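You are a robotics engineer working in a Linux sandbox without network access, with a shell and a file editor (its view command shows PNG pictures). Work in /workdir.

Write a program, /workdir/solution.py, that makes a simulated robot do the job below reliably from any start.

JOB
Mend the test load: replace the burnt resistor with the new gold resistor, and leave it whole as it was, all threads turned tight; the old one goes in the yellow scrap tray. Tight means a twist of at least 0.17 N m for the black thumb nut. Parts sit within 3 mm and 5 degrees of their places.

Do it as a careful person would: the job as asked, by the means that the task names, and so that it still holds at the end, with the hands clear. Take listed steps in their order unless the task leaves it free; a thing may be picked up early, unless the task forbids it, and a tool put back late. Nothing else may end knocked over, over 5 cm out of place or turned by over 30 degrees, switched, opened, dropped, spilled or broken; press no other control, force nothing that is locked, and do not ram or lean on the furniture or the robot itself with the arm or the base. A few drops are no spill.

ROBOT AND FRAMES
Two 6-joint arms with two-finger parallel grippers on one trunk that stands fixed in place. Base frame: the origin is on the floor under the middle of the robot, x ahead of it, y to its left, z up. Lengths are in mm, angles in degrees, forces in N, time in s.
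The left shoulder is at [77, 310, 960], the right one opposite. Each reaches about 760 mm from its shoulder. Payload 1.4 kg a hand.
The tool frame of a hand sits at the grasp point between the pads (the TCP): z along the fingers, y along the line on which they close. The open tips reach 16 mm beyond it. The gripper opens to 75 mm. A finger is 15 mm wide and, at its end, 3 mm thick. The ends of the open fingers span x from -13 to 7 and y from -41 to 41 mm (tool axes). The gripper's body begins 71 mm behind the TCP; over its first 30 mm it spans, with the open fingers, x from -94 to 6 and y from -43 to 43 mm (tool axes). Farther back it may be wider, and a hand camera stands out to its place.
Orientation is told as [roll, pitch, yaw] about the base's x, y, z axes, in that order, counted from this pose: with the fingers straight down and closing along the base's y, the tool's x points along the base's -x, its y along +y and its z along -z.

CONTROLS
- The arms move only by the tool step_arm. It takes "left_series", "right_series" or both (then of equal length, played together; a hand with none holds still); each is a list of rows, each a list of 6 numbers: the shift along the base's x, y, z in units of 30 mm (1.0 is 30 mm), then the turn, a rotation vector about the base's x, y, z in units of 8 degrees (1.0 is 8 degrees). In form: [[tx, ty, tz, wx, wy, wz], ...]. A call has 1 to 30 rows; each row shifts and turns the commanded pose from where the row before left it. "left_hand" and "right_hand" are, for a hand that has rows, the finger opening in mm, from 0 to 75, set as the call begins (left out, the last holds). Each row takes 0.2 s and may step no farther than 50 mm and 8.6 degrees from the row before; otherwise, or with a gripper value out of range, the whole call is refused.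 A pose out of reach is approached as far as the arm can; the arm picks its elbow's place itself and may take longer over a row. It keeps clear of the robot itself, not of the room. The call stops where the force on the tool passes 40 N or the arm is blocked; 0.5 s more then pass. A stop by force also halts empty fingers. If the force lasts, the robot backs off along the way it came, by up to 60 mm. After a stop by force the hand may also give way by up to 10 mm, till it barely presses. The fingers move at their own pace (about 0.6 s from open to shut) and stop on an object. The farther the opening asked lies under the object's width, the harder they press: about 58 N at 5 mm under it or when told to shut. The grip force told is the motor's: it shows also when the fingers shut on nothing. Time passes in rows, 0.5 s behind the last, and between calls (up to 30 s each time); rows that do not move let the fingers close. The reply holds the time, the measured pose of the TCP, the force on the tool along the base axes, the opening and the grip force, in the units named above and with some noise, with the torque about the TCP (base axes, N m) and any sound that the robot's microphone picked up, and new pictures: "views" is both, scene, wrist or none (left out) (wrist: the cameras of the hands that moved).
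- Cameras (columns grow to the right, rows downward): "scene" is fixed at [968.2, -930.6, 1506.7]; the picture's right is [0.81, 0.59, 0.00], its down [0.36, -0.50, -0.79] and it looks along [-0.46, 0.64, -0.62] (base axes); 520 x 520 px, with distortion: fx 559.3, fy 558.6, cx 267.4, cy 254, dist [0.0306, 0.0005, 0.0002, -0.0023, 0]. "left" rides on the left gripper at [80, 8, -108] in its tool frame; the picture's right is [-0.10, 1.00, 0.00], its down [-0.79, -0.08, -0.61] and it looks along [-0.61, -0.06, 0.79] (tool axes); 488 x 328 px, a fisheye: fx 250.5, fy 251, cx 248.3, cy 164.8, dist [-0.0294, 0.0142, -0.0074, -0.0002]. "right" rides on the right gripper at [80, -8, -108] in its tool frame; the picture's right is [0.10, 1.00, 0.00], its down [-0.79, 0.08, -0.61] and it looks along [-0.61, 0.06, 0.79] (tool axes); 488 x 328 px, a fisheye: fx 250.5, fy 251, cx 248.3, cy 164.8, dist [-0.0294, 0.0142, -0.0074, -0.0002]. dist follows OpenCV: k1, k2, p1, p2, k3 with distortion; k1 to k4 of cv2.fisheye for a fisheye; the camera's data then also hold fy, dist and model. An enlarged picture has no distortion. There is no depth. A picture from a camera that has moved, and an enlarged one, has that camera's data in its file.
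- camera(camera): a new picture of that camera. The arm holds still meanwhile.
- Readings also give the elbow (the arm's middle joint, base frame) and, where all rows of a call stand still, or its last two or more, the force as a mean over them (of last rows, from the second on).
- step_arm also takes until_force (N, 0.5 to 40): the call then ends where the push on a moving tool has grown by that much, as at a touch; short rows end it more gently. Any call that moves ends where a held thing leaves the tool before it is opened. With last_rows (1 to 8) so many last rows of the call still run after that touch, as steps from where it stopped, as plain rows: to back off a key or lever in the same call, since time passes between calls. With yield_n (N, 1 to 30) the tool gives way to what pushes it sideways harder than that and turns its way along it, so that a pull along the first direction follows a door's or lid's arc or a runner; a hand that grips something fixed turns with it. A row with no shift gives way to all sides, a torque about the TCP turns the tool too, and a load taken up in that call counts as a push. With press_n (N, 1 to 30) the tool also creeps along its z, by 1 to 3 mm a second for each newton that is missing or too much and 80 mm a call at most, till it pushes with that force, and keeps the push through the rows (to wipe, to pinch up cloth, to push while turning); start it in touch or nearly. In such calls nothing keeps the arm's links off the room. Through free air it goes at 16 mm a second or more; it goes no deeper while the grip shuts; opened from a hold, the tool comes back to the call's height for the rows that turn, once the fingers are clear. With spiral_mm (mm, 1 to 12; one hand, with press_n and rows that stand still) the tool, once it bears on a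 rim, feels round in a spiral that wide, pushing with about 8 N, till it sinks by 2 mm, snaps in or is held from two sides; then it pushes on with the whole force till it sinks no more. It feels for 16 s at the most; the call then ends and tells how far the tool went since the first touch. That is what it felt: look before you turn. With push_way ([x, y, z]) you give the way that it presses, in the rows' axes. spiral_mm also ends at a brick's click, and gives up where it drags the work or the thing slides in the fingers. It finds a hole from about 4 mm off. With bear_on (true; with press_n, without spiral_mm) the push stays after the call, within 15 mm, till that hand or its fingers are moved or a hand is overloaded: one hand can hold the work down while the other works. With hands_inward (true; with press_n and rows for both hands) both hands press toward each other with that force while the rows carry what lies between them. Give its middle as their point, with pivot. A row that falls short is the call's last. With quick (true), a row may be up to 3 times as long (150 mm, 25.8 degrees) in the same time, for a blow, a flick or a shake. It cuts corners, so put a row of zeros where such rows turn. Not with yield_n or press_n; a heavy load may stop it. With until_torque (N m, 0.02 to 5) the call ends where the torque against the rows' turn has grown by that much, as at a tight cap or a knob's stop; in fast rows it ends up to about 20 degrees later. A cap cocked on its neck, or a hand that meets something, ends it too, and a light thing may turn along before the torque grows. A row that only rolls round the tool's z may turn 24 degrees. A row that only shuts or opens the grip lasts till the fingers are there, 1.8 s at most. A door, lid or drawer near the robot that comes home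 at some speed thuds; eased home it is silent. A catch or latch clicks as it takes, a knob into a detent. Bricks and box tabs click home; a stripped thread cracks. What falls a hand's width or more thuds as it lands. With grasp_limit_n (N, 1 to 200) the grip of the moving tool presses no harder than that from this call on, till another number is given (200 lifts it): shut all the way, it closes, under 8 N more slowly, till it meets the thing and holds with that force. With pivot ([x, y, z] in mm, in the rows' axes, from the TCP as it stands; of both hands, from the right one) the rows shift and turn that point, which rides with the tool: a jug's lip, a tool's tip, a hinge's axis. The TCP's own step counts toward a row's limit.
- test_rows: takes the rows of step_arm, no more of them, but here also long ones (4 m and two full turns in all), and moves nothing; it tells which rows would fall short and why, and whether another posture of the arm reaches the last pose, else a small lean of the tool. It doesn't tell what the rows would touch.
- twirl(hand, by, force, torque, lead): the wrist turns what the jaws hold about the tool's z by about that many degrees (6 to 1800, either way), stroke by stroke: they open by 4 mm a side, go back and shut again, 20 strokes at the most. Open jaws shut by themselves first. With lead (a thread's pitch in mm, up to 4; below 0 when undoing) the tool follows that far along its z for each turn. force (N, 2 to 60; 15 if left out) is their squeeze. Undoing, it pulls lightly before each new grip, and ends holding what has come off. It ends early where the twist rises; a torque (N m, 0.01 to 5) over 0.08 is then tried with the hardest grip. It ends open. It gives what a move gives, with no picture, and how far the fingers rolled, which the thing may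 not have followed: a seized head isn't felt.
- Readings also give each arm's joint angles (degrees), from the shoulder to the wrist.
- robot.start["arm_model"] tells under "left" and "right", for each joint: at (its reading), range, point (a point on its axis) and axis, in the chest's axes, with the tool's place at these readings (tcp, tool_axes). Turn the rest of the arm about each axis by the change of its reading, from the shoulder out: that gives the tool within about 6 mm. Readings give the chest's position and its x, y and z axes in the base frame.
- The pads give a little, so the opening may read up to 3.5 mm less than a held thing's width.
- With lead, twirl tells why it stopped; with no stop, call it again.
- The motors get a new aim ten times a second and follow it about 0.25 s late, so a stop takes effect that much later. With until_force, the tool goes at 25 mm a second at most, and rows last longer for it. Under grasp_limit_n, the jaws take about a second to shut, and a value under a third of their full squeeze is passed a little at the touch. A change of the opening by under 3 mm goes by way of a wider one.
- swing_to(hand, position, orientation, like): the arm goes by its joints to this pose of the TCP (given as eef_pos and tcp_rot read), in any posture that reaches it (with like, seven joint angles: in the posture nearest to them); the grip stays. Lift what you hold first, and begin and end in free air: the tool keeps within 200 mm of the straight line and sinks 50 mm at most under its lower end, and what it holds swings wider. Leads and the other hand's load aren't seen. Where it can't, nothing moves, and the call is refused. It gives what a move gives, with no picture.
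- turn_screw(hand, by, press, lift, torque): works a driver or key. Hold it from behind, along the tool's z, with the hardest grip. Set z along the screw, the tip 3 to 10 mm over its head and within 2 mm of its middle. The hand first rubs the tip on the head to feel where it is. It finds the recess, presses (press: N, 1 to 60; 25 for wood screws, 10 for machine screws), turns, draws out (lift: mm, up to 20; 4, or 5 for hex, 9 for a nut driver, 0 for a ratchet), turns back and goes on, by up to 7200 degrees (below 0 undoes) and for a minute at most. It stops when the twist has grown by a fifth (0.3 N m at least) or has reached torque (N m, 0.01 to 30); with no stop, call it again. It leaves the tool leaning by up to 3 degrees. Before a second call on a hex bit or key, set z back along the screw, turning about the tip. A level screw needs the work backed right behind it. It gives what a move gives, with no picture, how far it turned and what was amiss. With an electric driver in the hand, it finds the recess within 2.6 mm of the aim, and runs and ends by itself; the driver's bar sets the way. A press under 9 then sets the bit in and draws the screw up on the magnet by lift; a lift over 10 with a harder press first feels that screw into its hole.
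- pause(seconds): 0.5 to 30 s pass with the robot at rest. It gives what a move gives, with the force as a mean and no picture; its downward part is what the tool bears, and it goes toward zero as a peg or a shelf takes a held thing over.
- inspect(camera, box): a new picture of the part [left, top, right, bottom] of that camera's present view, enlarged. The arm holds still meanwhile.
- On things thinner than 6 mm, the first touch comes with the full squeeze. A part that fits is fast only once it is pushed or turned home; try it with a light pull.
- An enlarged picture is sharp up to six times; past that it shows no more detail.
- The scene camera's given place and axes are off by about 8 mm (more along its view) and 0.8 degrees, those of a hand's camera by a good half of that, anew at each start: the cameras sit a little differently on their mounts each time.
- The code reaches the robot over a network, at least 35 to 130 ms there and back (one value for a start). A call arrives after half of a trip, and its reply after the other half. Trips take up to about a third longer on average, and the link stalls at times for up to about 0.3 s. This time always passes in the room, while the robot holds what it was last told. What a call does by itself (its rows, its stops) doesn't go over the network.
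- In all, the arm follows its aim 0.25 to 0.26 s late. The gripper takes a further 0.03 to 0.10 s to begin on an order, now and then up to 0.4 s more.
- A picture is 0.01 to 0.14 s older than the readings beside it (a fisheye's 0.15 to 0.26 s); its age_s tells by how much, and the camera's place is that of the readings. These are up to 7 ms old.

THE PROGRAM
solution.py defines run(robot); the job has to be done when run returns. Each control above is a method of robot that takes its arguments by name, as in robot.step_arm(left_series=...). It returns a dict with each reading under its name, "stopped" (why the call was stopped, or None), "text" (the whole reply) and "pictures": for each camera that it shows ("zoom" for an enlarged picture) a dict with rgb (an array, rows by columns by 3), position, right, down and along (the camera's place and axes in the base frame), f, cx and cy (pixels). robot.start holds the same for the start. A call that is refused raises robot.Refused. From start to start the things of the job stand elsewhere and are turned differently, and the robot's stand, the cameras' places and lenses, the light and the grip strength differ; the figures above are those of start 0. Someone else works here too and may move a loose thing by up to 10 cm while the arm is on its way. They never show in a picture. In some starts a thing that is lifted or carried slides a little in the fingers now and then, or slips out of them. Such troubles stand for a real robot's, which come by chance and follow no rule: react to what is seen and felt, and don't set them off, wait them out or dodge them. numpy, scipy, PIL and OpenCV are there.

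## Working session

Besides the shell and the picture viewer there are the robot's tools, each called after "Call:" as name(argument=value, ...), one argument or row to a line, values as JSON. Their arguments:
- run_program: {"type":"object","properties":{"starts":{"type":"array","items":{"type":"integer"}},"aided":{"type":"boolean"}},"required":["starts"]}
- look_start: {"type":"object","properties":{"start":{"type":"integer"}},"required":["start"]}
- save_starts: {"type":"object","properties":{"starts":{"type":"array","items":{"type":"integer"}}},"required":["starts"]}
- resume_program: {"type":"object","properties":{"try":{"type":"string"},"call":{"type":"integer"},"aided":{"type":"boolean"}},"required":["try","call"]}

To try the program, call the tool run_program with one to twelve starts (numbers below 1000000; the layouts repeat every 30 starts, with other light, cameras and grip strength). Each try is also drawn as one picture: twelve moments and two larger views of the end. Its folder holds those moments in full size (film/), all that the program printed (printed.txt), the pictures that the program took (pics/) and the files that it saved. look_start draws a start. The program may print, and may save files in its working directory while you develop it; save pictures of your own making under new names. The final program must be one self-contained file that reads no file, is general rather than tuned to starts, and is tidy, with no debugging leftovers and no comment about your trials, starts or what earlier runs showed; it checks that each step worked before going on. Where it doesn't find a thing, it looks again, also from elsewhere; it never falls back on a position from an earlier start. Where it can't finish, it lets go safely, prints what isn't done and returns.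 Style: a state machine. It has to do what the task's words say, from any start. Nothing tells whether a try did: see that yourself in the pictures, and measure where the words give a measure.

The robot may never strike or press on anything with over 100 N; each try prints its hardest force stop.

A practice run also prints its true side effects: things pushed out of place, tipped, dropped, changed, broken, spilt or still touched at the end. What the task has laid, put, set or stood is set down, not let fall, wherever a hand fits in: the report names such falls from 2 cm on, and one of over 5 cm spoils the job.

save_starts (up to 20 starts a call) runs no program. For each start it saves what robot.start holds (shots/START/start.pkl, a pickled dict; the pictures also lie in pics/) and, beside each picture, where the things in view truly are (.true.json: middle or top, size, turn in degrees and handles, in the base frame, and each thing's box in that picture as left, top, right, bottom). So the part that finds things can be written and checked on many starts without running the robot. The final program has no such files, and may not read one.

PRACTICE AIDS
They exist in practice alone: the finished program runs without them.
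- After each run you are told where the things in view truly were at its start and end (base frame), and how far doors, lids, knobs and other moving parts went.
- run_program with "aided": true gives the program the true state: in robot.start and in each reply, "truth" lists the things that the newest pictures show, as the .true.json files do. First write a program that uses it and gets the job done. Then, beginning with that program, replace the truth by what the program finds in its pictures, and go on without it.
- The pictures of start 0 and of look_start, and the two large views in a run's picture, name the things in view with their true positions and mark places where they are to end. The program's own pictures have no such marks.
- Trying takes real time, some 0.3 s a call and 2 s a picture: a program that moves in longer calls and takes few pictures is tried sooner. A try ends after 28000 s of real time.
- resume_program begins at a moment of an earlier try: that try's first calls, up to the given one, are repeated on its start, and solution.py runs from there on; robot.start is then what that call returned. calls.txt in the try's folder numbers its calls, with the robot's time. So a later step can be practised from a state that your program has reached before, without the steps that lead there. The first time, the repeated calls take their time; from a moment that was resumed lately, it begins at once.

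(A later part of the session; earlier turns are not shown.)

```bash
cd /workdir && cat src/i_job.py
```

```text
# ------------------------------------------------------------------ the job

Step = namedtuple("Step", "words state part", defaults=[None])

CASE_LOOKOUTS = ((330, 130), (330, -20), (420, 60), (260, 250), (260, -100))    # in the base frame
NUDGES = ((0, 0), (1.5, 0), (-1.5, 0), (0, 1), (0, -1), (3, 0), (-3, 0))    # along and across the camera's view
LIGHT_GRIP, FIRM_GRIP, HARD_GRIP = 14, 40, 60
TIGHT = 0.17
TRIES = 10


class Job:
    """The state machine. Each state is a method that returns the next; each step of the agenda names its first."""

    def __init__(self, robot):
        self.robot, self.arm = robot, Arm(robot, "left")
        self.bench = bench = Bench(self.arm)
        self.agenda = [Step("move the right hand out of the way", self.make_room),
                       Step("find the case", self.find_case),
                       Step("calibrate hand and camera", self.calibrate),
                       Step("find the scrap tray", self.find_tray),
                       Step("find the new resistor and lay it face up", self.lay_face_up, bench.spare),
                       *(Step(f"take off the {part.name}", self.take_out, part) for part in (*bench.nuts, bench.cover)),
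                       Step("find the burnt resistor", self.find_burnt),
                       Step("take out the heat sink", self.take_out, bench.sink),
                       Step("read the labels", self.read_labels),
                       Step("put the burnt resistor in the scrap tray", self.scrap, bench.burnt),
                       *(Step(f"fit the {part.name}", self.put_in, part)
                         for part in (bench.spare, bench.sink, bench.cover, *bench.nuts)),
                       Step("take the hand clear", self.withdraw)]
        self.tries = 0
        self.goals = self.goal = self.way = self.swing = None

    @property
    def part(self):
        return self.agenda[0].part

    @property
    def poised(self):
        """The tool pose from which the fingers come down on the part."""
        return pose(self.way.retreat) @ self.part.place @ inverse(self.way.hold)

    def nudged(self, place):
        """A pose, and then others a little beside it."""
        turn = rot([0, 0, hand_angles(self.arm.tool)[0]])
        return [pose(turn @ [*nudge, 0]) @ place for nudge in NUDGES]

    def run(self):
        state = self.begin
        while state:
            try:
                state = state()
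            except (Setback, self.robot.Refused) as setback:
                print(f"Could not {self.agenda[0].words}: {setback}")
                self.tries += 1
                state = self.recover if self.tries <= TRIES else self.give_up

    def begin(self):
        """Starts the present step, or starts it anew."""
        self.tries += 1 / 4
        return self.agenda[0].state if self.tries <= TRIES else self.give_up

    def finish(self):
        del self.agenda[0]
        self.tries, self.goal = 0, None
        return self.begin if self.agenda else None

    # ---- getting ready

    def make_room(self):
        right = Arm(self.robot, "right")
        if right.point[1] > -200:
            right.go(pose([230, -300, right.tool[2, 3]], FINGERS_DOWN))
        return self.finish

    def find_case(self):
        """Finds the red cover and sets the work frame by it."""
        arm, calibration = self.arm, self.arm.calibration
        height = apply(self.arm.chain.tool, GRIP_POINT)[2]
        spots = [np.array([x, y, height]) for x, y in CASE_LOOKOUTS]
        for _ in range(2 * len(spots)):
            if not spots:
                break
            spot = spots.pop(0)
            arm.go(arm.over(spot, -arm.bearing(spot)), opening=0)
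            view = arm.look()
            red = is_red(*cv2.GaussianBlur(view.image, (0, 0), .8).transpose(2, 0, 1)[:3])
            for patch in patches(cv2.morphologyEx(red.astype(np.uint8), cv2.MORPH_CLOSE, None))[:1]:
                middle, size, yaw = outline_of(view.on_plane(patch[:, ::-1], view.eye[2] - 300), COVER)
                scale = np.ptp(COVER.corners[:, 1]) / max(size[1], 1)
                guess = flat(*(view.eye + (np.r_[middle, view.eye[2] - 300] - view.eye) * scale), yaw)
                fit = view.fit(COVER, guess, [20, 20, 30, 6, 6, 6], reach=12)
                fit = view.fit(COVER, fit.pose, [20, 20, 30, 6, 6, 6], search=10, reach=3)
                if fit.support > .75 and fit.count > 220:
                    calibration.origin = inverse(flat(*(fit.pose[:3, 3] - COVER_SEAT * UP), heading(fit.pose)))
                    calibration.learn(calibration.place(view), fit._replace(pose=calibration.origin @ fit.pose),
                                      self.bench.cover.seat)
                    return self.finish
                if len(patch) > 400 and .5 < scale < 2 and length(guess[:2, 3] - [70, 0] - spot[:2]) > 60:
                    spots.insert(0, np.r_[guess[:2, 3] - [70, 0], height])
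        raise Setback("no red cover is to be seen")

    def calibrate(self):
        """Looks at the case from several sides, and at the fingertips against the bare board."""
        arm, calibration = self.arm, self.arm.calibration
        for point, turn in (((-20, 40, 170), 15), ((-10, 60, 135), -45), ((-30, -20, 135), 40)):
            arm.go(arm.over(np.array(point, float), turn), opening=60)
            self.bench.sight_case(16)
        tips = fingertip_shape(60)
        for point in ((-50, 160, 70), (-50, 200, 70), (-10, 150, 70), (-10, 200, 70)):
            arm.go(raised(arm.tool, max(120 - arm.point[2], 0)), *(raised(arm.over(np.array(point, float)), h) for h in (50, 0)))
            view = arm.look_at(apply(arm.tool, tips.corners), 20)
            view.camera, view.tool, view.hand = calibration.nominal_mount, np.eye(4), Shape([])
            fit = best(view.fit(tips, pose(depth * unit(GRIP_POINT - view.eye)), [8, 8, 8, .4, .4, .4], search=14)
                       for depth in range(-18, 19, 6))
            if fit.support > .7:
                calibration.camera_shift = GRIP_POINT - apply(fit.pose, GRIP_POINT)
                calibration.update()
                arm.go(raised(arm.tool, 60), arm.over(np.array([-40.0, 40, 135])))
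                self.bench.sight_case(12)
                return self.finish
        raise Setback("the fingertips do not show clearly")

    def find_tray(self):
        self.bench.find(self.bench.tray, (-20, -130))
        return self.finish

    def find_burnt(self):
        self.bench.look_down_on((-10, 0), 130, square=True)
        self.bench.read_sockets()
        return self.finish

    def read_labels(self):
        self.bench.look_down_on((10, 0), 110, square=True)
        self.bench.read_label()
        return self.finish

    # ---- what is to be done with a part

    def lay_face_up(self):
        """Rolls the resistor over if it lies on a side. That takes room, and so comes before all other parts."""
        part, bench = self.part, self.bench
        bench.locate(part)
        return self.finish if tilt(part.place) < 45 else self.plan_parking

    def take_out(self):
        part, bench = self.part, self.bench
        bench.locate(part)
        if self.goal is not None and length((part.place - self.goal)[:3, 3]) < 30 and tilt(part.place) < 10:
            return self.finish
        return self.unscrew if part.shape is NUT and part.seated else self.plan_parking

    def scrap(self):
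        part, bench = self.part, self.bench
        bench.locate(part)
        if not part.seated:
            bench.locate(bench.tray)
            if bench.is_in_tray(part.place):
                return self.finish
        self.goals = bench.tray_places()
        self.way, _ = bench.choose(part, bench.ways_to_hold(part), self.goals)
        return self.approach if self.way else self.plan_parking

    def put_in(self):
        part, bench = self.part, self.bench
        bench.locate(part)
        turns = range(0, 360, 15) if part.shape is NUT else [0]
        self.goals = [Goal(0, part.seat @ flat(0, 0, 0, turn)) for turn in turns]
        if part.seated and (part is not bench.spare or self.arm.snapped):
            return self.run_down if part.shape is NUT else self.finish
        if part.small and tilt(part.place) > 20:
            return self.plan_parking
        leans = [Swing(bench, part).lean] if part.shape is NUT else [lean for lean in LEANS if lean > 0]
        ways = [way for way in bench.ways_to_hold(part, leans) if way.grip.opening == part.grips[0].opening and way.cost < 50]
        self.way, _ = bench.choose(part, ways, self.goals)
        return self.approach if self.way else self.plan_parking

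    # ---- picking and placing

    def plan_parking(self):
        part, bench = self.part, self.bench
        self.goals = bench.parking(part)
        self.way, _ = bench.choose(part, bench.ways_to_hold(part), self.goals)
        if not self.way:
            raise Setback(f"there is no way to take hold of the {part.name}")
        return self.approach

    def approach(self):
        """Brings the open fingers over the part, and looks whether it still lies as planned."""
        part, bench = self.part, self.bench
        planned = part.place = self.way.place
        part.tried_holds.append(planned @ inverse(self.way.hold))
        for near in (False, True):
            if near:
                self.arm.go(raised(self.poised, 6), step=12)
                self.arm.settle(self.poised, 3)
            else:
                bench.travel(raised(self.poised, 50 - length(self.way.retreat)), self.way.grip.opening)
            if part.seated:
                bench.sight_case()
            else:
                bench.see(part, 8)
            if max(misfit(part.shape, planned, part.place)) > 10:
                return self.begin
        return self.press_home if part is bench.spare and part.seated else self.grasp

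    def grasp(self):
        part, arm = self.part, self.arm
        arm.settle(self.poised)
        if not arm.feel(-length(self.way.retreat), 7, 3, unit(self.way.retreat)):
            raise Setback("the fingers met something")
        arm.shut(FIRM_GRIP)
        part.hold = inverse(arm.tool) @ about(arm.point, self.way.grip.skew * UP) @ part.place
        self.check_hold()
        return self.lift

    def lift(self):
        """Draws the part straight up, without forcing it."""
        part, arm = self.part, self.arm
        height, snapped = part.entry * part.seated + 8, part.seated and part.shape in (RESISTOR, BURNT)
        if not (self.comes_free(height, 12) if snapped else arm.feel(height, 4, 7)):
            raise Setback(f"the {part.name} does not come up")
        part.seated = False
        arm.go(raised(arm.tool, 12), step=6)
        return self.carry

    def comes_free(self, height, give):
        """Draws the held part up, and looks whether it has left the case behind."""
        before = self.bench.height_over_case()
        self.arm.feel(height, 3, give)
        return self.bench.height_over_case() - before > 2.2

    def check_hold(self):
        if abs(self.arm.width - self.way.grip.width) > 4:
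            raise Setback(f"the fingers do not hold the {self.part.name}")

    def carry(self):
        part, bench = self.part, self.bench
        self.check_hold()
        if part is bench.burnt:
            bench.locate(bench.tray)
            self.goals = bench.tray_places()
        else:
            with suppress(Setback):
                bench.see(part)
        ways = [self.way._replace(hold=part.hold)]
        _, self.goal = bench.choose(part, ways, self.goals)
        if self.goal is None:
            _, self.goal = bench.choose(part, ways, bench.parking(part))
        if self.goal is None:
            raise Setback(f"there is no place to put the {part.name}")
        to_seat = part.seat is not None and length((self.goal - part.seat)[:3, 3]) < 1
        if to_seat and part.shape is NUT:
            return self.start_thread
        bench.travel(raised(self.goal, part.entry + 20 if to_seat else 30) @ inverse(part.hold))
        self.check_hold()
        return self.insert if to_seat else self.set_down

    def set_down(self):
        """Lowers the part till it rests."""
        part, bench, arm = self.part, self.bench, self.arm
        if bench.is_in_tray(self.goal):
            before = bench.tray.place
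            bench.see(bench.tray, 8)
            self.goal = bench.tray.place @ inverse(before) @ self.goal
        else:
            with suppress(Setback):
                bench.see(part)
        tool = self.goal @ inverse(part.hold)
        arm.go(raised(tool, 25), step=8)
        if not arm.feel(tool[2, 3] + 7 - arm.tool[2, 3], 9, 4.5):
            raise Setback("something lies in the way")
        if arm.feel(-21, 2.5, 2.5):
            raise Setback("there is no ground under the part")
        return self.let_go

    def align(self, target):
        """Brings the held part to a pose over the case, looking at both."""
        part, bench = self.part, self.bench
        for attempt in range(7):
            self.check_hold()
            bench.sight_case()
            bench.see(part)
            if part.shape is NUT:
                target = pose(target[:3, 3], rot([0, 0, heading(part.place)]))
            sideways, upward = misfit(part.shape, part.place, target)
            if attempt and sideways < .65 + .15 * attempt and upward < 2.5:
                return
            self.arm.settle(raised(target, 2 * (upward > 8)) @ inverse(part.hold), .55)
        raise Setback(f"the {part.name} does not come into line")

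    def insert(self):
        """Lowers the part into its seat; where it catches, tries a little to the side."""
        part, arm = self.part, self.arm
        snaps = part is self.bench.spare
        for attempt, target in enumerate(self.nudged(raised(self.goal, part.entry + 4))):
            self.align(target)
            above = arm.tool
            arm.feel(-part.entry - 20, 2.5, 3)
            gap = self.bench.where(part)[2, 3] - self.goal[2, 3]
            if (arm.snapped or gap < 1.2 + attempt / 4) if snaps else gap < 2.8:
                part.seated = snaps
                return self.let_go
            arm.relax()
            arm.feel(above[2, 3] - arm.tool[2, 3], 4, 7)
        raise Setback(f"the {part.name} does not go in")

    def let_go(self):
        """Opens the fingers. A resistor in its socket is let go under the push, as easing that may pull it out."""
        part, arm = self.part, self.arm
        if not part.seated:
            arm.relax()
        held = self.bench.where(part)
        lying = raised(part.levelled(held), part.bottom(held) - part.bottom(part.levelled(held)))
        part.place, part.hold, part.looks = part.seat if part.seated else lying, None, []
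        part.tried_places.append(lying)
        arm.open(self.way.grip.opening)
        arm.go(raised(arm.tool, 30), step=10)
        return self.begin

    def press_home(self):
        """Presses on the resistor with shut fingers till its socket snaps; if it doesn't, the resistor is set in anew."""
        arm, above = self.arm, self.poised
        arm.shut(FIRM_GRIP)
        arm.settle(above)
        arm.feel(-22, 2, 9)
        arm.go(above, step=4)
        if arm.snapped:
            return self.begin
        arm.open(self.way.grip.opening)
        return self.grasp

    # ---- the nuts

    def unscrew(self):
        """Turns the nut, stroke by stroke, till it lifts off."""
        nut, swing = self.part, Swing(self.bench, self.part)
        self.goals, ends = self.bench.parking(nut), (swing.low, swing.high)
        swing.measure(*ends, nut.rise + 6, swing.grip.opening)
        if nut.rise:
            nut.rise = swing.rise_seen()
        self.arm.go(swing.at(swing.low, nut.rise), step=4)
        needed = swing.strokes(THREAD_LENGTH - nut.rise + .15)
        for count in range(needed + swing.strokes(2)):
            swing.stroke(*ends, LIGHT_GRIP if count else HARD_GRIP)
            if count >= needed and self.takes_off(swing):
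                return self.carry
            swing.back(*ends, count % 4 == 0)
        raise Setback("the nut does not come off")

    def takes_off(self, swing):
        """Tries the nut with a light pull, and keeps it if it leaves the stud."""
        nut, arm = self.part, self.arm
        start, hold = arm.tool, inverse(arm.tool) @ flat(*self.bench.where(nut)[:3, 3], heading(arm.tool) + 90)
        arm.shut(FIRM_GRIP)
        if not self.comes_free(8, 4):
            arm.go(start, step=3)
            return False
        self.way, nut.hold, nut.seated, nut.rise = Way(0, swing.grip, hold), hold, False, THREAD_LENGTH
        arm.go(raised(arm.tool, 6), step=6)
        return True

    def start_thread(self):
        """Sets the nut on its stud, gives it a first turn and tries whether it holds."""
        nut, arm, bench = self.part, self.arm, self.bench
        swing = Swing(bench, nut, [round(hand_angles(inverse(nut.hold))[1])])
        if swing.span < LEAST_SWING:
            self.goals = bench.parking(nut)
            return self.carry
        top = THREAD_LENGTH + 6
        bench.travel(swing.at(swing.high, top + 14))
        bench.sight_stud(nut)
        swing.measure(swing.high, swing.low, top + 5)
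        for target in self.nudged(raised(nut.seat, top)):
            self.align(target)
            swing.sight(swing.high)
            swing.hand = inverse(flat(*(nut.seat[:3, 3] + top * UP), swing.high)) @ raised(arm.tool, top + NUT_SEAT - nut.place[2, 3])
            arm.feel(-top, 1.5, 2)
            nut.rise = THREAD_LENGTH - swing.advance
            arm.play(swing.arc(swing.high, swing.low, (THREAD_LENGTH - 2, nut.rise - 2), 8))
            arm.relax()
            if not self.takes_off(swing):
                return self.let_go
            arm.go(swing.at(swing.low, top + 5), swing.at(swing.high, top + 5))
        raise Setback("the thread does not take")

    def run_down(self):
        """Turns the nut down in long strokes, to just short of its seat."""
        nut, arm = self.part, self.arm
        self.swing = swing = Swing(self.bench, nut)
        ends = swing.high, swing.low
        swing.measure(*ends, nut.rise + 6, swing.grip.opening)
        arm.go(swing.at(swing.high, nut.rise), step=4)
        for count in range(swing.strokes(nut.rise - .1)):
            swing.stroke(*ends, LIGHT_GRIP)
            swing.back(*ends, count % 4 == 0)
        rise = swing.rise_seen()
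        if rise < 3.5:
            return self.tighten
        nut.rise = rise - 2
        arm.go(swing.at(swing.high, rise), step=4)
        if self.takes_off(swing):
            return self.carry
        raise Setback("the nut does not go down")

    def tighten(self):
        """Turns the nut on in small steps till the twist, less the joints' friction, is twice well over what is asked."""
        arm, swing = self.arm, self.swing
        self.part.rise, friction, tight = 0.0, [], 0
        for _ in range(swing.strokes(3.5)):
            yaw, twist = swing.high - 6, 0.0
            arm.play([swing.at(swing.high, 0), swing.at(yaw, 0)])
            friction.append(max(swing.twist(), .05))
            arm.shut(HARD_GRIP)
            while yaw > swing.low:
                yaw = max(yaw - (5 if twist > TIGHT / 2 or yaw > swing.high - 12 else 12), swing.low)
                arm.play([swing.at(yaw, 0)])
                twist = swing.twist() - np.mean(friction)
                tight = tight + 1 if twist > 1.6 * TIGHT else 0
                if tight == 2:
                    arm.relax()
                    arm.open(swing.grip.opening)
                    arm.go(raised(arm.tool, 40), step=10)
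                    return self.finish
            swing.back(swing.high, swing.low, True)
        raise Setback("the nut does not get tight")

    # ---- ends and setbacks

    def withdraw(self):
        self.bench.look_down_on((-20, 0), 190)
        print("The test load is mended.")
        return self.finish

    def recover(self):
        """Goes on with a part that is still held and free; else lets go, backs off and starts the step anew."""
        part, arm = self.part, self.arm
        arm.relax()
        if part and part.hold is not None:
            on_stud = part.shape is NUT and length((self.bench.where(part) - part.seat)[:3, 3]) < part.entry + 1
            if abs(arm.width - self.way.grip.width) <= 4 and not on_stud and arm.feel(part.entry + 8, 4, 7):
                part.seated = False
                return self.carry
            arm.relax()
            part.place, part.hold = self.bench.where(part), None
        if part and not part.seated:
            part.lost = True
        if arm.squeeze > 3:
            arm.open(min(arm.width + 14, 75))
        arm.go(arm.above(arm.tool, min(130 - arm.point[2], 50)), step=10)
        return self.begin

    def give_up(self):
        """Sets down what is held, takes the hand clear and tells what is left undone."""
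        part, arm = self.part, self.arm
        if part and part.hold is not None:
            with suppress(Setback, self.robot.Refused):
                _, goal = self.bench.choose(part, [self.way._replace(hold=part.hold)], self.bench.parking(part))
                if goal is not None:
                    self.bench.travel(raised(goal, 15) @ inverse(part.hold))
            with suppress(Setback, self.robot.Refused):
                arm.feel(-arm.point[2], 3, 3)
        for move in (arm.relax, lambda: arm.open(min(arm.width + 14, 75)), lambda: arm.go(arm.above(arm.tool, 60), step=10)):
            with suppress(Setback, self.robot.Refused):
                move()
        print("Not done: " + "; ".join(step.words for step in self.agenda))


def run(robot):
    Job(robot).run()
```

```bash
cd /workdir && cat src/f_arm.py src/h_swing.py
```

```text
# ------------------------------------------------------------------ moving and looking

JOINT_DRAG = np.array([0.17, 0.17, 0.25, 0.4, 0.35, 0.35])    # how far friction lets each joint trail its command


class Arm:
    """One arm with its gripper and camera. Poses are in the work frame."""

    def __init__(self, robot, side):
        self.robot, self.side = robot, side
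        self.calibration = Calibration(robot.start, side)
        self.chain = self.calibration.chain
        self.lens = View(robot.start["pictures"][side], 0)
        self.lead, self.sounds = np.zeros(6), []
        self.note(robot.start)
        self.aim, self.command = self.joints, self.chain.place(self.joints)

    def note(self, reply):
        side = self.side
        told = np.array(reply[side + "_joint angles"], float)[MOVING_JOINTS]
        exact = self.chain.solve(read_pose(reply, side), told)
        self.joints = told if exact is None else exact
        self.width, self.squeeze = reply[side + "_width"], reply[side + "_grip_force"]
        self.force, self.moment = np.array(reply[side + "_wrist_force"]), np.array(reply[side + "_moment"])
        self.listen(reply)

    def listen(self, reply):
        self.sounds += re.findall("snap|pop", str(reply.get("heard")))
        return reply

    def adopt(self, share=1.0):
        """Takes it that the command is off by this share of what the arm has missed its aim."""
        self.aim = self.aim + share * (self.joints - self.aim)
        self.command = self.chain.place(self.aim + self.lead)

    @property
    def tool(self):
        return self.calibration.tool(self.joints)

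    @property
    def point(self):
        return apply(self.tool, GRIP_POINT)

    @property
    def foot(self):
        """A point on the axis round which the whole arm swings."""
        return apply(self.calibration.origin, self.chain.points[0])

    def bearing(self, point):
        x, y, _ = (point - self.foot).T
        return np.degrees(np.arctan2(y, x))

    @property
    def snapped(self):
        """Whether the last thing heard of the sockets was a snap."""
        return self.sounds[-1:] == ["snap"]

    def margin(self, target):
        return self.chain.margin(self.calibration.joints_for(target))

    def above(self, tool, height):
        """A pose that is higher by so much, and leans more if the arm would not reach it else."""
        if height < 1:
            return tool
        point, (yaw, lean, roll) = apply(tool, GRIP_POINT) + height * UP, hand_angles(tool)
        return max((hand_at(point, yaw, lean + more, roll) for more in range(0, 31, 6)),
                   key=lambda target: min(self.margin(target), 0))

    def over(self, point, turn=0.0):
        """A pose to look from: at the point or as near to it as the arm gets, leaning no more than it must."""
        back = unit((self.foot - point) * [1, 1, 0])
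        return self.first_in_reach(hand_at(point + short * back, self.bearing(point) + turn, lean)
                                   for short, lean in product(range(0, 400, 25), (8, 16, 24)))

    def facing(self, point, turn, lean):
        """A pose to look at a point from one side; from farther off and less from the side if the arm must."""
        return self.first_in_reach(
            flat(*point, self.bearing(point) + turn * (1 - short / 400)) @ pose([-short, 0, 0])
            @ hand_at(np.zeros(3), 0, lean + more) @ pose([0, 0, -125])
            for short, more in product(range(0, 400, 20), (0, 8, 16, -8)))

    def first_in_reach(self, poses):
        for target in poses:
            if self.margin(target) >= 0:
                return target
        raise Setback("no place to look from is in reach")

    def joints_at(self, target, near):
        joints = self.calibration.joints_for(target, near)
        if self.chain.margin(joints, 0) < -2:
            raise Setback("a pose on the way is out of reach")
        return joints

    def drive(self, plan, opening=None, **options):
        """Runs through joint angles, one set a row. Each joint is led by its drag."""
        aim, lead, command, rows = self.aim, self.lead, self.command, []
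        for joints in plan:
            aim, lead = joints, np.clip(lead + 4 * (joints - aim), -JOINT_DRAG, JOINT_DRAG)
            change = difference(command, self.chain.place(aim + lead))
            count = int(max(length(change[:3]) / 48, length(change[3:]) / 8.2) / (3 if "quick" in options else 1)) + 1
            step = np.r_[(change[:3] / count).round(1), (change[3:] / count).round(2)]
            command = moved(command, count * step)
            rows += [(step / np.repeat([30, 8], 3)).tolist()] * count
        if opening is not None:
            options[self.side + "_hand"] = float(opening)
        for first in range(0, len(rows), 30):
            reply = self.robot.step_arm(**{self.side + "_series": rows[first:first + 30]}, **options)
            self.note(reply)
            if reply["stopped"]:
                self.lead = np.zeros(6)
                self.adopt()
                raise Setback("the arm was stopped: " + reply["stopped"])
        self.aim, self.lead, self.command = aim, lead, command

    def play(self, path, opening=None, wait=0, **options):
        """Runs through poses, one a row, after some rows at rest."""
        plan = [self.aim] * (wait + 1)
        for target in path:
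            plan.append(self.joints_at(target, plan[-1]))
        self.drive(plan[1:], opening, **options)

    def path(self, start, end, step, turn=6.5):
        """Poses from start to end, in steps of so many mm and degrees; the wrist turns the way that it can.

        They lie on a straight line, unless that leaves the arm's reach.
        """
        ends = []
        for tool in (start, end):
            point, angles = apply(tool, GRIP_POINT), hand_angles(tool)
            angles[0] = self.bearing(point) + wrap(angles[0] - self.bearing(point))
            ends.append(np.r_[point, angles])
        change = ends[1] - ends[0]
        count = int(max(length(change[:3]) / step, np.abs(change[3:]).sum() / turn)) + 1
        straight = [hand_at(p[:3], *p[3:]) for p in np.linspace(*ends, count + 1)[1:]]
        if all(self.margin(tool) > -12 for tool in straight[1:-1:2]):
            return straight
        return [self.calibration.tool(joints)
                for joints in np.linspace(self.joints_at(start, None), self.joints_at(end, None), count + 1)[1:]]

    def go(self, *targets, step=30.0, **options):
        """Moves through free air."""
        stops = [self.calibration.tool(self.aim), *targets]
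        legs = [self.path(a, b, step) for a, b in zip(stops, stops[1:]) if length(difference(a, b)) > .01]
        self.play([tool for leg in legs for tool in leg + leg[-1:]], **options)
        if length(self.point - apply(targets[-1], GRIP_POINT)) > 12:
            self.adopt()
            raise Setback("the arm did not get where it was sent")

    def settle(self, target, tolerance=.8):
        """Comes down to a pose, again and again till friction lets it end there.

        Each joint arrives from one side, so that its play always lies the same way.
        """
        joints = self.joints_at(target, self.aim)
        run_up = self.joints_at(raised(target, 5), joints) - joints
        run_up += np.where(run_up < -.03, -.5, .5)
        for attempt in range(7):
            self.drive([joints + share * run_up for share in (1, 1, .7, .4, .15, 0)])
            miss = length((self.point - apply(target, GRIP_POINT)) * [1, 1, .4])
            self.adopt(.3 if miss < 2 else .7)
            if miss < tolerance + .1 * attempt:
                return

    def feel(self, height, step, give, up=UP):
        """Moves straight up or down and tells whether it got there. It stops where it trails by give, or at a snap."""
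        start, before, heard = self.calibration.tool(self.aim), self.point, len(self.sounds)
        way, distance = np.sign(height) * up, abs(height)
        for part in np.linspace(0, distance, int(distance / step) + 2)[1:]:
            self.play([pose((part - min(step, distance) * rest) * way) @ start for rest in (.3, 0)])
            if part - (self.point - before) @ way > give or (height < 0 and "snap" in self.sounds[heard:]):
                return False
        return True

    def relax(self):
        """Takes the push off whatever the hand touches."""
        self.aim, self.lead = self.joints, np.zeros(6)
        self.drive([self.aim] * 2)

    def shut(self, force):
        self.play([], 0, wait=6, grasp_limit_n=force)

    def open(self, width):
        for _ in range(3):
            self.play([], width, wait=2)
            if abs(self.width - width) < 2:
                return

    def view(self, picture):
        view = View(picture, self.width)
        exact = self.chain.solve(view.reading @ inverse(self.calibration.nominal_mount), self.joints)
        view.joints = self.joints if exact is None else exact
        return self.calibration.place(view)

    def look(self):
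        """The camera's whole picture."""
        return self.view(self.listen(self.robot.camera(camera=self.side))["pictures"][self.side])

    def look_at(self, points, border=8.0):
        """An enlarged picture of what lies within border of these points."""
        self.lens.joints = self.joints
        lens = self.calibration.place(self.lens)
        size = np.array(lens.image.shape[1::-1])
        pixels = np.clip(lens.project(points), 0, size)
        half = np.minimum(np.maximum(np.ptp(pixels, axis=0) / 2 + border * lens.scale(points.mean(0)), 36), size / 2)
        middle = np.clip((pixels.min(0) + pixels.max(0)) / 2, half, size - half)
        box = [int(value) for value in np.r_[middle - half, middle + half]]
        return self.view(self.listen(self.robot.inspect(camera=self.side, box=box))["pictures"]["zoom"])


# ------------------------------------------------------------------ turning a nut

LEAST_SWING = 40


class Swing:
    """The hand's arc round a stud, from its low to its high yaw. A rise is the nut's height over its seat.

    The camera tells at both ends and in the middle where the stud lies for the arm in that posture.
    """

    def __init__(self, bench, nut, leans=(22, 29, 36)):
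        self.bench, self.arm, self.nut, self.sightings = bench, bench.arm, nut, {}
        self.grip = nut.grips[0]
        ranges = {lean: self.range(hand_above(self.grip.tips, 0, lean)) for lean in leans}
        self.lean = max(leans, key=lambda lean: np.ptp(ranges[lean]) - 3 * lean)
        self.hand, (self.low, self.high) = hand_above(self.grip.tips, 0, self.lean), ranges[self.lean]
        self.span = self.high - self.low
        self.advance = max(self.span, LEAST_SWING) / 360 * THREAD_PITCH

    def strokes(self, height):
        """How many whole strokes go into so much of the thread."""
        return int(height / self.advance)

    def range(self, hand):
        centre, ends = self.nut.seat[:3, 3], []
        for way in (-10, 10):
            yaw = self.arm.bearing(centre)
            for _ in range(10):
                yaw += way * self.bench.allows(flat(*centre, yaw + way) @ hand, self.grip, self.nut)
            ends.append(yaw)
        spare = max(ends[1] - ends[0] - 180, 0) / 2
        return ends[0] + spare, ends[1] - spare

    def poses(self, yaws, rises):
        centres = [(self.arm.calibration.tool(joints) @ seen)[:3, 3] for joints, seen in self.sightings.values()]
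        terms = np.polyfit(list(self.sightings), centres, 2) if len(centres) == 3 else [self.nut.seat[:3, 3]]
        return [flat(*(np.polyval(terms, yaw) + rise * UP), yaw) @ self.hand for yaw, rise in zip(yaws, rises)]

    def at(self, yaw, rise):
        return self.poses([yaw], [rise])[0]

    def sight(self, yaw):
        view = self.bench.sight_case(6)
        self.sightings[yaw] = view.joints, inverse(view.tool) @ self.nut.seat

    def measure(self, start, end, rise, opening=None):
        """Runs through the arc without touching the nut, and comes back to its start."""
        self.bench.travel(self.at(start, rise + 25), opening)
        self.bench.sight_case(8)
        for yaw in (start, (start + end) / 2, end):
            self.arm.go(self.at(yaw, rise))
            self.sight(yaw)
        self.arm.go(self.at(start, rise))

    def arc(self, start, end, rises, step):
        count = int(np.ceil(abs(end - start) / step)) + 1
        return self.poses(np.linspace(start, end, count)[1:], np.linspace(*rises, count)[1:])

    def stroke(self, start, end, force):
        """Grips the nut and turns it, following the thread."""
        nut, before = self.nut, self.nut.rise
        nut.rise = float(np.clip(before + np.sign(end - start) * self.advance, 0, THREAD_LENGTH))
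        nut.place = raised(nut.seat, nut.rise)
        self.arm.play(self.arc(start, end, (before, nut.rise), 22), 0, wait=5, quick=True, grasp_limit_n=force)
        if abs(self.arm.width - self.grip.width) > 4:
            raise Setback("the fingers lost the nut")

    def back(self, start, end, look):
        """Lets go of the nut and swings back to the start; there it may take a fresh look."""
        self.arm.play(self.arc(end, start, [self.nut.rise] * 2, 22), self.grip.opening - 4, wait=2, quick=True)
        if look:
            self.sight(start)
            self.arm.play([self.at(start, self.nut.rise)])

    def rise_seen(self):
        self.bench.sight_case()
        self.bench.judge_seat(self.nut, self.bench.see(self.nut))
        if not self.nut.seated:
            raise Setback("the nut is not on its stud")
        return float(np.clip(self.nut.place[2, 3] - NUT_SEAT, 0, THREAD_LENGTH))

    def twist(self):
        """The twist that the hand puts on the nut, clockwise."""
        turn = self.arm.calibration.origin[:3, :3]
        lever = (self.arm.tool[:3, 3] - self.nut.seat[:3, 3]) / 1000
        return (turn @ self.arm.moment + np.cross(lever, turn @ self.arm.force))[2]
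```

```bash
cd /workdir && cat src/a_geom.py src/b_shapes.py src/c_parts.py
```

```text
"""Mends the test load with the left arm, guided by the camera on its hand.

Lengths are in mm and angles in degrees; poses are 4 x 4 matrices. The work frame has its
origin on the table under the middle of the case, x away from the robot and z up.
"""
import re
from collections import namedtuple
from contextlib import suppress
from functools import cache
from itertools import combinations, product

import cv2
import numpy as np
from numpy.linalg import inv as inverse
from scipy.ndimage import map_coordinates, uniform_filter
from scipy.spatial import ConvexHull
from scipy.spatial.transform import Rotation


class Setback(Exception):
    """A step did not work; it may be tried again."""


# ------------------------------------------------------------------ poses

UP = np.array([0.0, 0.0, 1.0])
FINGERS_DOWN = np.diag([-1.0, 1.0, -1.0])


def rot(vector):
    return cv2.Rodrigues(np.radians(np.asarray(vector, float)))[0]


def rotvec(matrix):
    return np.degrees(cv2.Rodrigues(np.ascontiguousarray(matrix[:3, :3]))[0].ravel())


def pose(position=(0, 0, 0), rotation=np.eye(3)):
    result = np.eye(4)
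    result[:3, :3], result[:3, 3] = rotation, position
    return result


def flat(x, y, z, yaw=0.0):
    return pose([x, y, z], rot([0, 0, yaw]))


def apply(p, points):
    return np.asarray(points, float) @ p[:3, :3].T + p[:3, 3]


def about(point, vector):
    """The turn by a rotation vector about a point."""
    turn = rot(vector)
    return pose(point - turn @ point, turn)


def raised(p, height):
    return pose(height * UP) @ p


def difference(a, b):
    """The shift and the rotation vector that lead from pose a to pose b."""
    return np.concatenate([b[:3, 3] - a[:3, 3], rotvec(b[:3, :3] @ a[:3, :3].T)])


def moved(p, step):
    return pose(p[:3, 3] + step[:3], rot(step[3:]) @ p[:3, :3])


def heading(p):
    return np.degrees(np.arctan2(p[1, 0], p[0, 0]))


def tilt(p):
    return np.degrees(np.arccos(np.clip(p[2, 2], -1, 1)))


def wrap(angle, period=360.0):
    return (angle + period / 2) % period - period / 2


def length(vector):
    return float(np.linalg.norm(vector))


def unit(vector):
    return vector / length(vector)


# ------------------------------------------------------------------ shapes

# A tint weighs red, green, blue and the least of the three so that a thing stands out from what surrounds it.
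RED, GOLD, SOOTY = (1, -.5, -.5, 0), (.5, .5, -1, 0), (0, -.5, -.5, 0)
LIGHT, DARK, GREY = (.33, .33, .33, 0), (-.33, -.33, -.33, 0), (0, 0, 0, 1)


def edge(a, b, outward, tint, step=3.0, trim=0.0):
    """Samples of an edge, as rows of point, direction, outward direction and tint."""
    a, b = np.asarray(a, float), np.asarray(b, float)
    size = length(b - a)
    way = (b - a) / size
    count = max(1, round((size - 2 * trim) / step))
    along = trim + (np.arange(count) + .5) / count * (size - 2 * trim)
    return np.c_[a + along[:, None] * way, np.tile(np.r_[way, outward, tint], (count, 1))]


def mirrored(samples, signs=((1, 1), (1, -1), (-1, 1), (-1, -1))):
    """Edge samples with their mirror images in x and y."""
    return np.vstack([samples * np.r_[[x, y, 1] * 3, 1, 1, 1, 1] for x, y in signs])


def rectangle(x, y, size_x, size_y):
    return np.array([[1, 1], [-1, 1], [-1, -1], [1, -1]]) * [size_x / 2, size_y / 2] + [x, y]


def circle(x, y, radius, sides=24):
    angles = np.arange(sides) * 2 * np.pi / sides
    return np.c_[x + radius * np.cos(angles), y + radius * np.sin(angles)]


def mark(outline, z, tint, step=3.0, trim=0.0):
    """The edge of a flat patch that has more of the tint than what lies around it."""
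    return np.vstack([edge([*a, z], [*b, z], [b[1] - a[1], a[0] - b[0], 0] / np.hypot(*(b - a)), tint, step, trim)
                      for a, b in zip(outline, np.roll(outline, -1, 0))])


class Solid:
    """A convex body."""

    def __init__(self, corners):
        self.corners = np.asarray(corners, float)
        self.planes = np.unique(ConvexHull(self.corners).equations.round(6), axis=0)

    def hides(self, eye, points, grow):
        """Tells for each point whether this body lies between it and the eye."""
        outside = self.planes[:, :3] @ eye + self.planes[:, 3] - grow
        rate = (points - eye) @ self.planes[:, :3].T
        crossing = -outside / np.where(np.abs(rate) < 1e-9, 1e-9, rate)
        enters = np.where(rate <= -1e-9, crossing, 0).max(1)
        leaves = np.where(rate > -1e-9, crossing, 1).min(1)
        return np.maximum(enters, 0) < np.minimum(leaves, 1)

    def gaps(self, points):
        return (points @ self.planes[:, :3].T + self.planes[:, 3]).max(1)

    def contour(self, eye):
        return []


class Prism(Solid):
    """An upright prism; with a tint, its contour is looked for in the pictures."""

    def __init__(self, outline, low, high, tint=None, step=2.0, trim=0.0):
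        count = len(outline)
        super().__init__(np.c_[np.vstack([outline, outline]), np.repeat([low, high], count)])
        self.edges = []
        if tint is None:
            return
        sides = np.roll(outline, -1, 0) - outline
        normals = np.c_[sides[:, 1], -sides[:, 0], np.zeros(count)] / np.hypot(*sides.T)[:, None]
        for i in range(count):
            a, b = outline[i], outline[(i + 1) % count]
            for start, end, other in (([*a, high], [*b, high], UP), ([*a, low], [*b, low], -UP),
                                      ([*a, low], [*a, high], normals[i - 1])):
                samples = edge(start, end, normals[i] + other, tint, step, trim)
                self.edges.append((np.array(start), normals[i], other, samples))

    def contour(self, eye):
        return [samples for point, one, other, samples in self.edges
                if ((eye - point) @ one > 0) != ((eye - point) @ other > 0)]


class Shape:
    """A thing made of convex bodies, with marks on it. Creases are marks that show from their outer side only."""

    def __init__(self, solids, marks=(), creases=()):
        self.solids, self.marks, self.creases = solids, list(marks), creases
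        self.corners = np.vstack([np.zeros((0, 3))] + ([s.corners for s in solids] or [m[:, :3] for m in marks]))

    def hides(self, eye, points, grow):
        return np.any([np.zeros(len(points), bool)] + [solid.hides(eye, points, grow) for solid in self.solids], 0)

    def gaps(self, points):
        return np.min([solid.gaps(points) for solid in self.solids], 0)

    def edges(self, eye, with_marks=True):
        contours = [samples for solid in self.solids for samples in solid.contour(eye)]
        creases = [rows[((eye - rows[:, :3]) * rows[:, 6:9]).sum(1) > 0] for rows in self.creases]
        rows = np.vstack(contours + (self.marks + creases if with_marks or not contours else []))
        return rows[~self.hides(eye, rows[:, :3], -0.15)]

    @cache
    def probes(self, step=6.0):
        """Points spread over the bodies."""
        return np.vstack([np.linspace(a, b, int(length(b - a) / step) + 2) for solid in self.solids
                          for a, b in combinations(solid.corners[::len(solid.corners) // 16 + 1], 2)])


def finger_solids(width):
    """The fingers at this opening, in the tool frame."""
    sections = ((16, -6, 2.5), (-15, -28, 6.5), (-71, -70, 24))
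    return [Solid([[x, side * (width / 2 + y), z] for z, back, thick in pair for x in (6, back) for y in (0, thick)])
            for side in (-1, 1) for pair in (sections[:2], sections[1:])]


def fingertip_shape(width):
    """The edges that the camera sees of the fingers' ends, in the tool frame."""
    lines = (((5.5, 1.1, 16), (5.5, 2.0, 16), (1, 0, 1), .15), ((6, 2.56, 13), (6, 5.21, -2), (0, 1, 0), 1.5),
             ((3, -.28, 16), (-4, -.28, 16), (0, -1, 0), 1.4), ((-8, -.32, 13), (-16, -.68, 1.5), (0, -1, 0), 2.8))
    half = np.array([0, width / 2, 0])
    return Shape([], [mirrored(edge(a + half, b + half, out, (.3, -.65, -.65, 0), step), ((1, 1), (1, -1)))
                      for a, b, out, step in lines])


GRIPPER_BODY = Prism(rectangle(-44, 0, 100, 120), -200, -71)
CAMERA_BODY = Solid(apply(pose([87, 8, -118], rot([0, -38, 0])), list(product((-17, 17), repeat=3))))
WRIST = Shape([GRIPPER_BODY, CAMERA_BODY])

# The parts. Each has its origin in the middle of its underside.
BOARD_TOP, SOCKET_FLOOR, SOCKET_RIM, SINK_SEAT, COVER_SEAT, NUT_SEAT, STUD_TOP = 8.0, 16.0, 21.2, 36.0, 52.0, 55.0, 63.0
STUD_Y, SOCKET_YS, THREAD_PITCH, THREAD_LENGTH, TRAY_FLOOR = 72.0, (-42.0, 0.0, 42.0), 1.0, 6.0, 4.0
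FIN_XS = np.linspace(-17, 17, 7)


def case_shape(gold_ys):
    """The open case, in the work frame, with gold resistors in these sockets."""
    solids = [Prism(rectangle(0, 0, 91.6, 175.6), BOARD_TOP, SOCKET_FLOOR - 1)]
    for side in (-1, 1):
        solids += [Prism(rectangle(0, side * 86.1, 91.8, 3.7), BOARD_TOP, COVER_SEAT),
                   Prism(rectangle(side * 44.05, 0, 3.7, 170), BOARD_TOP, 31.8),
                   Prism(circle(0, side * STUD_Y, 3, 8), BOARD_TOP, STUD_TOP)]
    lines = (((0, 87.95, 52.15), (44, 87.95, 52.15), (0, 1, 0), GREY, 3),
             ((0, 84.25, 52.15), (44, 84.25, 52.15), (0, -1, 0), GREY, 4),
             ((45.9, 85, 52.15), (45.9, 87.2, 52.15), (1, 0, 0), GREY, .7),
             ((45.9, 0, 31.8), (45.9, 82, 31.8), (1, 0, 0), GREY, 4),
             ((42.2, 0, 31.8), (42.2, 82, 31.8), (-1, 0, 0), GREY, 5),
             ((46, 0, 9.65), (46, 66, 9.65), (1, 0, -1), RED, 5),
             ((0, 88, 9.65), (26, 88, 9.65), (0, 1, -1), RED, 4))
    solids += [Prism(rectangle(0, y, 60, 22.6), BOARD_TOP, SOCKET_RIM + .8) for y in SOCKET_YS]
    solids += [Prism(rectangle(0, y, 55.8, 17.75), SOCKET_FLOOR, SINK_SEAT, GOLD, 1.5, 1) for y in gold_ys]
    return Shape(solids, [mirrored(edge(*line)) for line in lines] + [label_mark(y, SOCKET_FLOOR) for y in gold_ys])


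def label_mark(y, z):
    return mark(rectangle(0, y, 50, 14.05), z + 20.5, LIGHT, 2.5, 1)


STAND = Shape([Prism(rectangle(0, -300, 250, 860), 0, 58)])    # the robot's own, round the left arm's foot
BOARD = Shape([Prism(rectangle(-10, 0, 170, 470), 0, BOARD_TOP)])
BRACKETS = Shape([Prism(rectangle(x, y, 24, 24), BOARD_TOP, 20) for x, y in product((-41, 41), (-83, 83))])
STUD = Shape([Prism(circle(0, 0, 3), 0.5, 7, GREY, 1)])
COVER = Shape([Prism(rectangle(0, 0, 92, 176), 0, 3, RED, 2.5, 1), Prism(rectangle(0, 0, 13, 54), 3, 24)],
              [mark(rectangle(x, y, 24, 3.2), 3, (-1, 0, 0, 0), 8, 1) for x in (-26, 26) for y in range(-56, 57, 8)])
COVER_HANDLE = Shape(COVER.solids[1:])
NUT = Shape([Prism(circle(0, 0, 7), 0, 3), Prism(circle(0, 0, 12.25, 48), 3, 15, DARK)],
            [mark(circle(0, 0, 3.35), 15, DARK)])
SINK = Shape([Prism(rectangle(0, 0, 36, 160), 0, 4, DARK, 3, 1), Prism(rectangle(0, 0, 35.8, 120), 4, 15.8)],
             [edge((x + side, -58, 16), (x + side, 58, 16), (side, 0, 0), GREY, 12)
              for x in FIN_XS for side in (-1, 1) if abs(x + side) < 17]
             + [edge((x - .6, side * 60, 16), (x + .6, side * 60, 16), (0, side, 0), GREY, .6)
                for x in FIN_XS for side in (-1, 1)],
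             [edge((-17, side * 80, 4), (17, side * 80, 4), (0, side, 0), GREY, 2) for side in (-1, 1)]
             + [edge((x - .6, side * 60, 4), (x + .6, side * 60, 4), (0, side, 0), DARK, .6)
                for x in FIN_XS for side in (-1, 1)]
             + [mark(circle(0, side * STUD_Y, 4)[::-1], 4, GREY) for side in (-1, 1)])
BLOCK = Shape([Prism(rectangle(0, 0, 56, 19), .5, 19.5, GOLD, 1.5, 1)])
RESISTOR = Shape([Prism(rectangle(0, 0, 55.8, 17.75), 0, 20, GOLD, 1.5, 1)], [label_mark(0, 0)])
BURNT = Shape([Prism(rectangle(0, 0, 56, 18), 0, 20, SOOTY, 1.5, 1)])
TRAY_OUTLINE = Shape([Prism(rectangle(0, 0, 120, 90), 0, 26, GOLD, 3, 7)])
TRAY = Shape([Prism(rectangle(0, side * 42.5, 120, 5), 0, 26) for side in (-1, 1)]
             + [Prism(rectangle(side * 57.5, 0, 5, 90), 0, 26) for side in (-1, 1)])
```

```bash
cd /workdir && cat src/d_view.py | sed -n 1,70p && cat dev/ed.py dev/mk.sh dev/drops.py && cat dev/o4.py
```

```text
# ------------------------------------------------------------------ pictures

Fit = namedtuple("Fit", "pose support count information")


def camera_pose(picture):
    left, _, right = np.linalg.svd(np.array([picture["right"], picture["down"], picture["along"]], float).T)
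    return pose(picture["position"], left @ right)


def sample(image, pixels, method=cv2.INTER_CUBIC):
    """The colours at an array of pixel positions."""
    grid = np.asarray(pixels, np.float32).reshape(len(pixels), -1, 2)
    return cv2.remap(image, grid, None, method, borderMode=cv2.BORDER_REPLICATE).reshape(*np.shape(pixels)[:-1], 4)


class View:
    """A picture of the hand camera, with the poses of camera and tool in the work frame."""

    def __init__(self, picture, width):
        self.image = np.dstack([picture["rgb"], np.min(picture["rgb"], 2)]).astype(np.float32)
        self.focal = np.array([picture["f"], picture.get("fy", picture["f"])], float)
        self.centre = np.array([picture["cx"], picture["cy"]], float)
        self.fisheye = np.asarray(picture["dist"], float) if picture.get("model") == "fisheye" else None
        self.reading, self.hand = camera_pose(picture), Shape([GRIPPER_BODY, *finger_solids(width)])
        self.joints = self.camera = self.tool = None

    @property
    def eye(self):
        return self.camera[:3, 3]

    def bent(self, angle):
        return np.polyval(np.r_[self.fisheye[::-1], 1], angle * angle)

    def project(self, points):
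        local = (np.atleast_2d(points) - self.eye) @ self.camera[:3, :3]
        if self.fisheye is None:
            return local[:, :2] / np.maximum(local[:, 2:], 1e-3) * self.focal + self.centre
        radius = np.hypot(local[:, 0], local[:, 1]) + 1e-9
        angle = np.minimum(np.arctan2(radius, local[:, 2]), 1.45)
        return local[:, :2] * (angle * self.bent(angle) / radius)[:, None] * self.focal + self.centre

    def on_plane(self, pixels, z):
        """Where the rays through these pixels meet the level z."""
        plane = (np.atleast_2d(pixels) - self.centre) / self.focal
        if self.fisheye is not None:
            angle = radius = np.hypot(*plane.T) + 1e-9
            for _ in range(6):
                angle = radius / self.bent(angle)
            plane = plane * (np.tan(np.minimum(angle, 1.5)) / radius)[:, None]
        rays = np.c_[plane, np.ones(len(plane))] @ self.camera[:3, :3].T
        return self.eye + rays * ((z - self.eye[2]) / np.minimum(rays[:, 2], -1e-3))[:, None]

    def sees(self, points, others=()):
        """Tells for each point whether it is in the picture and hidden by neither the hand nor the others."""
        pixels = self.project(points)
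        seen = (pixels > 3).all(1) & (pixels < np.array(self.image.shape[1::-1]) - 4).all(1)
        if self.fisheye is not None:
            seen &= np.hypot(*((pixels - self.centre) / self.focal).T) < 1.0
        toward = self.eye - points
        clear = points + 3 * toward / np.linalg.norm(toward, axis=1)[:, None]
        for shape, place, ends in [(self.hand, self.tool, points)] + [(*other, clear) for other in others]:
            back = inverse(place)
            seen[seen] = ~shape.hides(apply(back, self.eye), apply(back, ends[seen]), 1.0)
        return seen

    def colours(self, points):
        """The colours at an array of points."""
        return sample(self.image, self.project(points.reshape(-1, 3)).reshape(*points.shape[:-1], 2))

def sub(f,a,b,n=1):
    f={'a':'src/a_geom.py','b':'src/b_shapes.py','c':'src/c_parts.py','d':'src/d_view.py','e':'src/e_chain.py','f':'src/f_arm.py','g':'src/g_bench.py','h':'src/h_swing.py','i':'src/i_job.py'}.get(f,f)
    s=open(f).read(); assert s.count(a)>=1,(f,a); assert n==0 or s.count(a)==n,(f,a,s.count(a)); open(f,'w').write(s.replace(a,b))
def block(f,a,b,new):
    f={'a':'src/a_geom.py','b':'src/b_shapes.py','c':'src/c_parts.py','d':'src/d_view.py','e':'src/e_chain.py','f':'src/f_arm.py','g':'src/g_bench.py','h':'src/h_swing.py','i':'src/i_job.py'}.get(f,f)
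    s=open(f).read(); assert s.count(a)==1,(a,s.count(a)); i=s.index(a); j=s.index(b,i) if b else len(s); open(f,'w').write(s[:i]+new+s[j:])
#!/bin/sh
cd /workdir; cat src/[a-z]_*.py dev/dbg.py > solution.py; python -c "import ast;ast.parse(open('solution.py').read())"
# forced drops: DROPS = {step words prefix: count}
_rng=np.random.default_rng(START+SEED)
_travel=Bench.travel; _run=Job.run
def _jr(self): _G['JOB']=self; _run(self)
Job.run=_jr
def _tr(self,target,opening=None):
    job=JOB; part=job.part; arm=self.arm; who=_sys._getframe(1).f_code.co_name
    key=next((k for k in DROPS if job.agenda[0].words.startswith(k) and DROPS[k]>0),None)
    if key is None or part is None or part.hold is None or who not in('carry','start_thread') or length((target-arm.tool)[:2,3])<45: return _travel(self,target,opening)
    if part is self.spare and key.startswith('fit') and length((job.goal-part.seat)[:3,3])>1 and _rng.random()<.85: return _travel(self,target,opening)
    if part.small and job.goal is not None and tilt(job.goal)>25 and _rng.random()<.9: return _travel(self,target,opening)
    DROPS[key]-=1; job.tries=0
    play=arm.play
    def p(path,opening=None,wait=0,**k):
        del arm.play
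        xy=np.array([apply(t,GRIP_POINT)[:2] for t in path]); s=np.hypot(*(xy-xy[0]).T); f=_rng.uniform(.1,.97); k0=max(1,int(np.argmax(s>=f*s.max())))
        if k0>1: arm.play(path[:k0-1])
        y,l,r=hand_angles(path[k0-1]); big=25 if part.small else 6; t=hand_at(apply(path[k0-1],GRIP_POINT),y,np.clip(l+_rng.uniform(-big,big*.6),-10,46),r+_rng.uniform(-big,big)*.4)
        if _rng.random()<.6 and arm.margin(t)>-5: arm.go(t)
        say('DROP',part.name,'from',self.where(part)[:3,3],'tilt',tilt(self.where(part)))
        rest=[pose(apply(q,GRIP_POINT)-arm.point)@arm.tool for q in path[k0:k0+3]]
        rest=[raised(q,max(0,arm.tool[2,3]-q[2,3])) for q in rest]
        try: arm.play(rest+[arm.tool]*(not rest),min(arm.width+16,75))
        except Setback: arm.open(min(arm.width+16,75))
        arm.go(arm.above(arm.tool,35)); arm.shut(40)
        raise Setback('forced drop')
    arm.play=p
    try: _travel(self,target,opening)
    finally: arm.__dict__.pop('play',None)
Bench.travel=_tr
import sys; sys.path.insert(0,'/workdir/dev')
from o1 import *
# o4.py key run_start ... : all examinations of a part, against truth
def job(a):
    out=[]
    for n,bench,part,views,spot,reach,true in load_out(a if '_' in a else '018_start'+a,key=sys.argv[1]):
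        true=[t for t in true if np.hypot(*(np.array(t[0][:2])-spot))<reach+20 and not(part is bench.spare and t[0][2]==26 and abs(abs(t[0][1])-42)<3)]
        if a in seen and len(seen[a])>=int(os.environ.get('N',99)): break
        key=str(true)
        if seen.setdefault(a,[]).count(key)>=int(os.environ.get('K',2)): continue
        seen[a].append(key)
        fresh=Bench(bench.arm); new=fresh.parts[bench.parts.index(part)]; part.support,part.sure=new.support,new.sure
        G=[]; f0=Part.likely_poses; rec=[]; c0=Bench.convinces
        def f(self,*x): g=f0(self,*x); G.extend(g); return g
        def c(self,p,fit): rec[:]=sorted({*rec,round(float(fit.support),2)})[::-1]; return c0(self,p,fit)
        Part.likely_poses=f; Bench.convinces=c; t=time.time(); ok=bench.make_out(part,views,spot,reach); Part.likely_poses=f0; Bench.convinces=c0
        mid=lambda p: apply(p,(part.shape.corners.min(0)+part.shape.corners.max(0))/2).round().astype(int).tolist()
        out.append(' '.join(map(str,(a,n,part.name[:5],spot.round().astype(int),'OK' if ok else '--',*([mid(part.place),round(heading(part.place)),round(tilt(part.place))] if ok else []),'sup',rec[:3],"%.0fs"%(time.time()-t),"| hull",round(G[0][0],2),mid(G[0][1]),round(heading(G[0][1])),round(tilt(G[0][1])),'| true',*[([int(x) for x in t[0]],int(t[1]+90),t[2]) for t in true]))))
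    return '\n'.join(out)
seen={}
from multiprocessing import Pool
with Pool(2) as p:
    for r in p.imap(job,sys.argv[2:]):
        if r: print(r)
```

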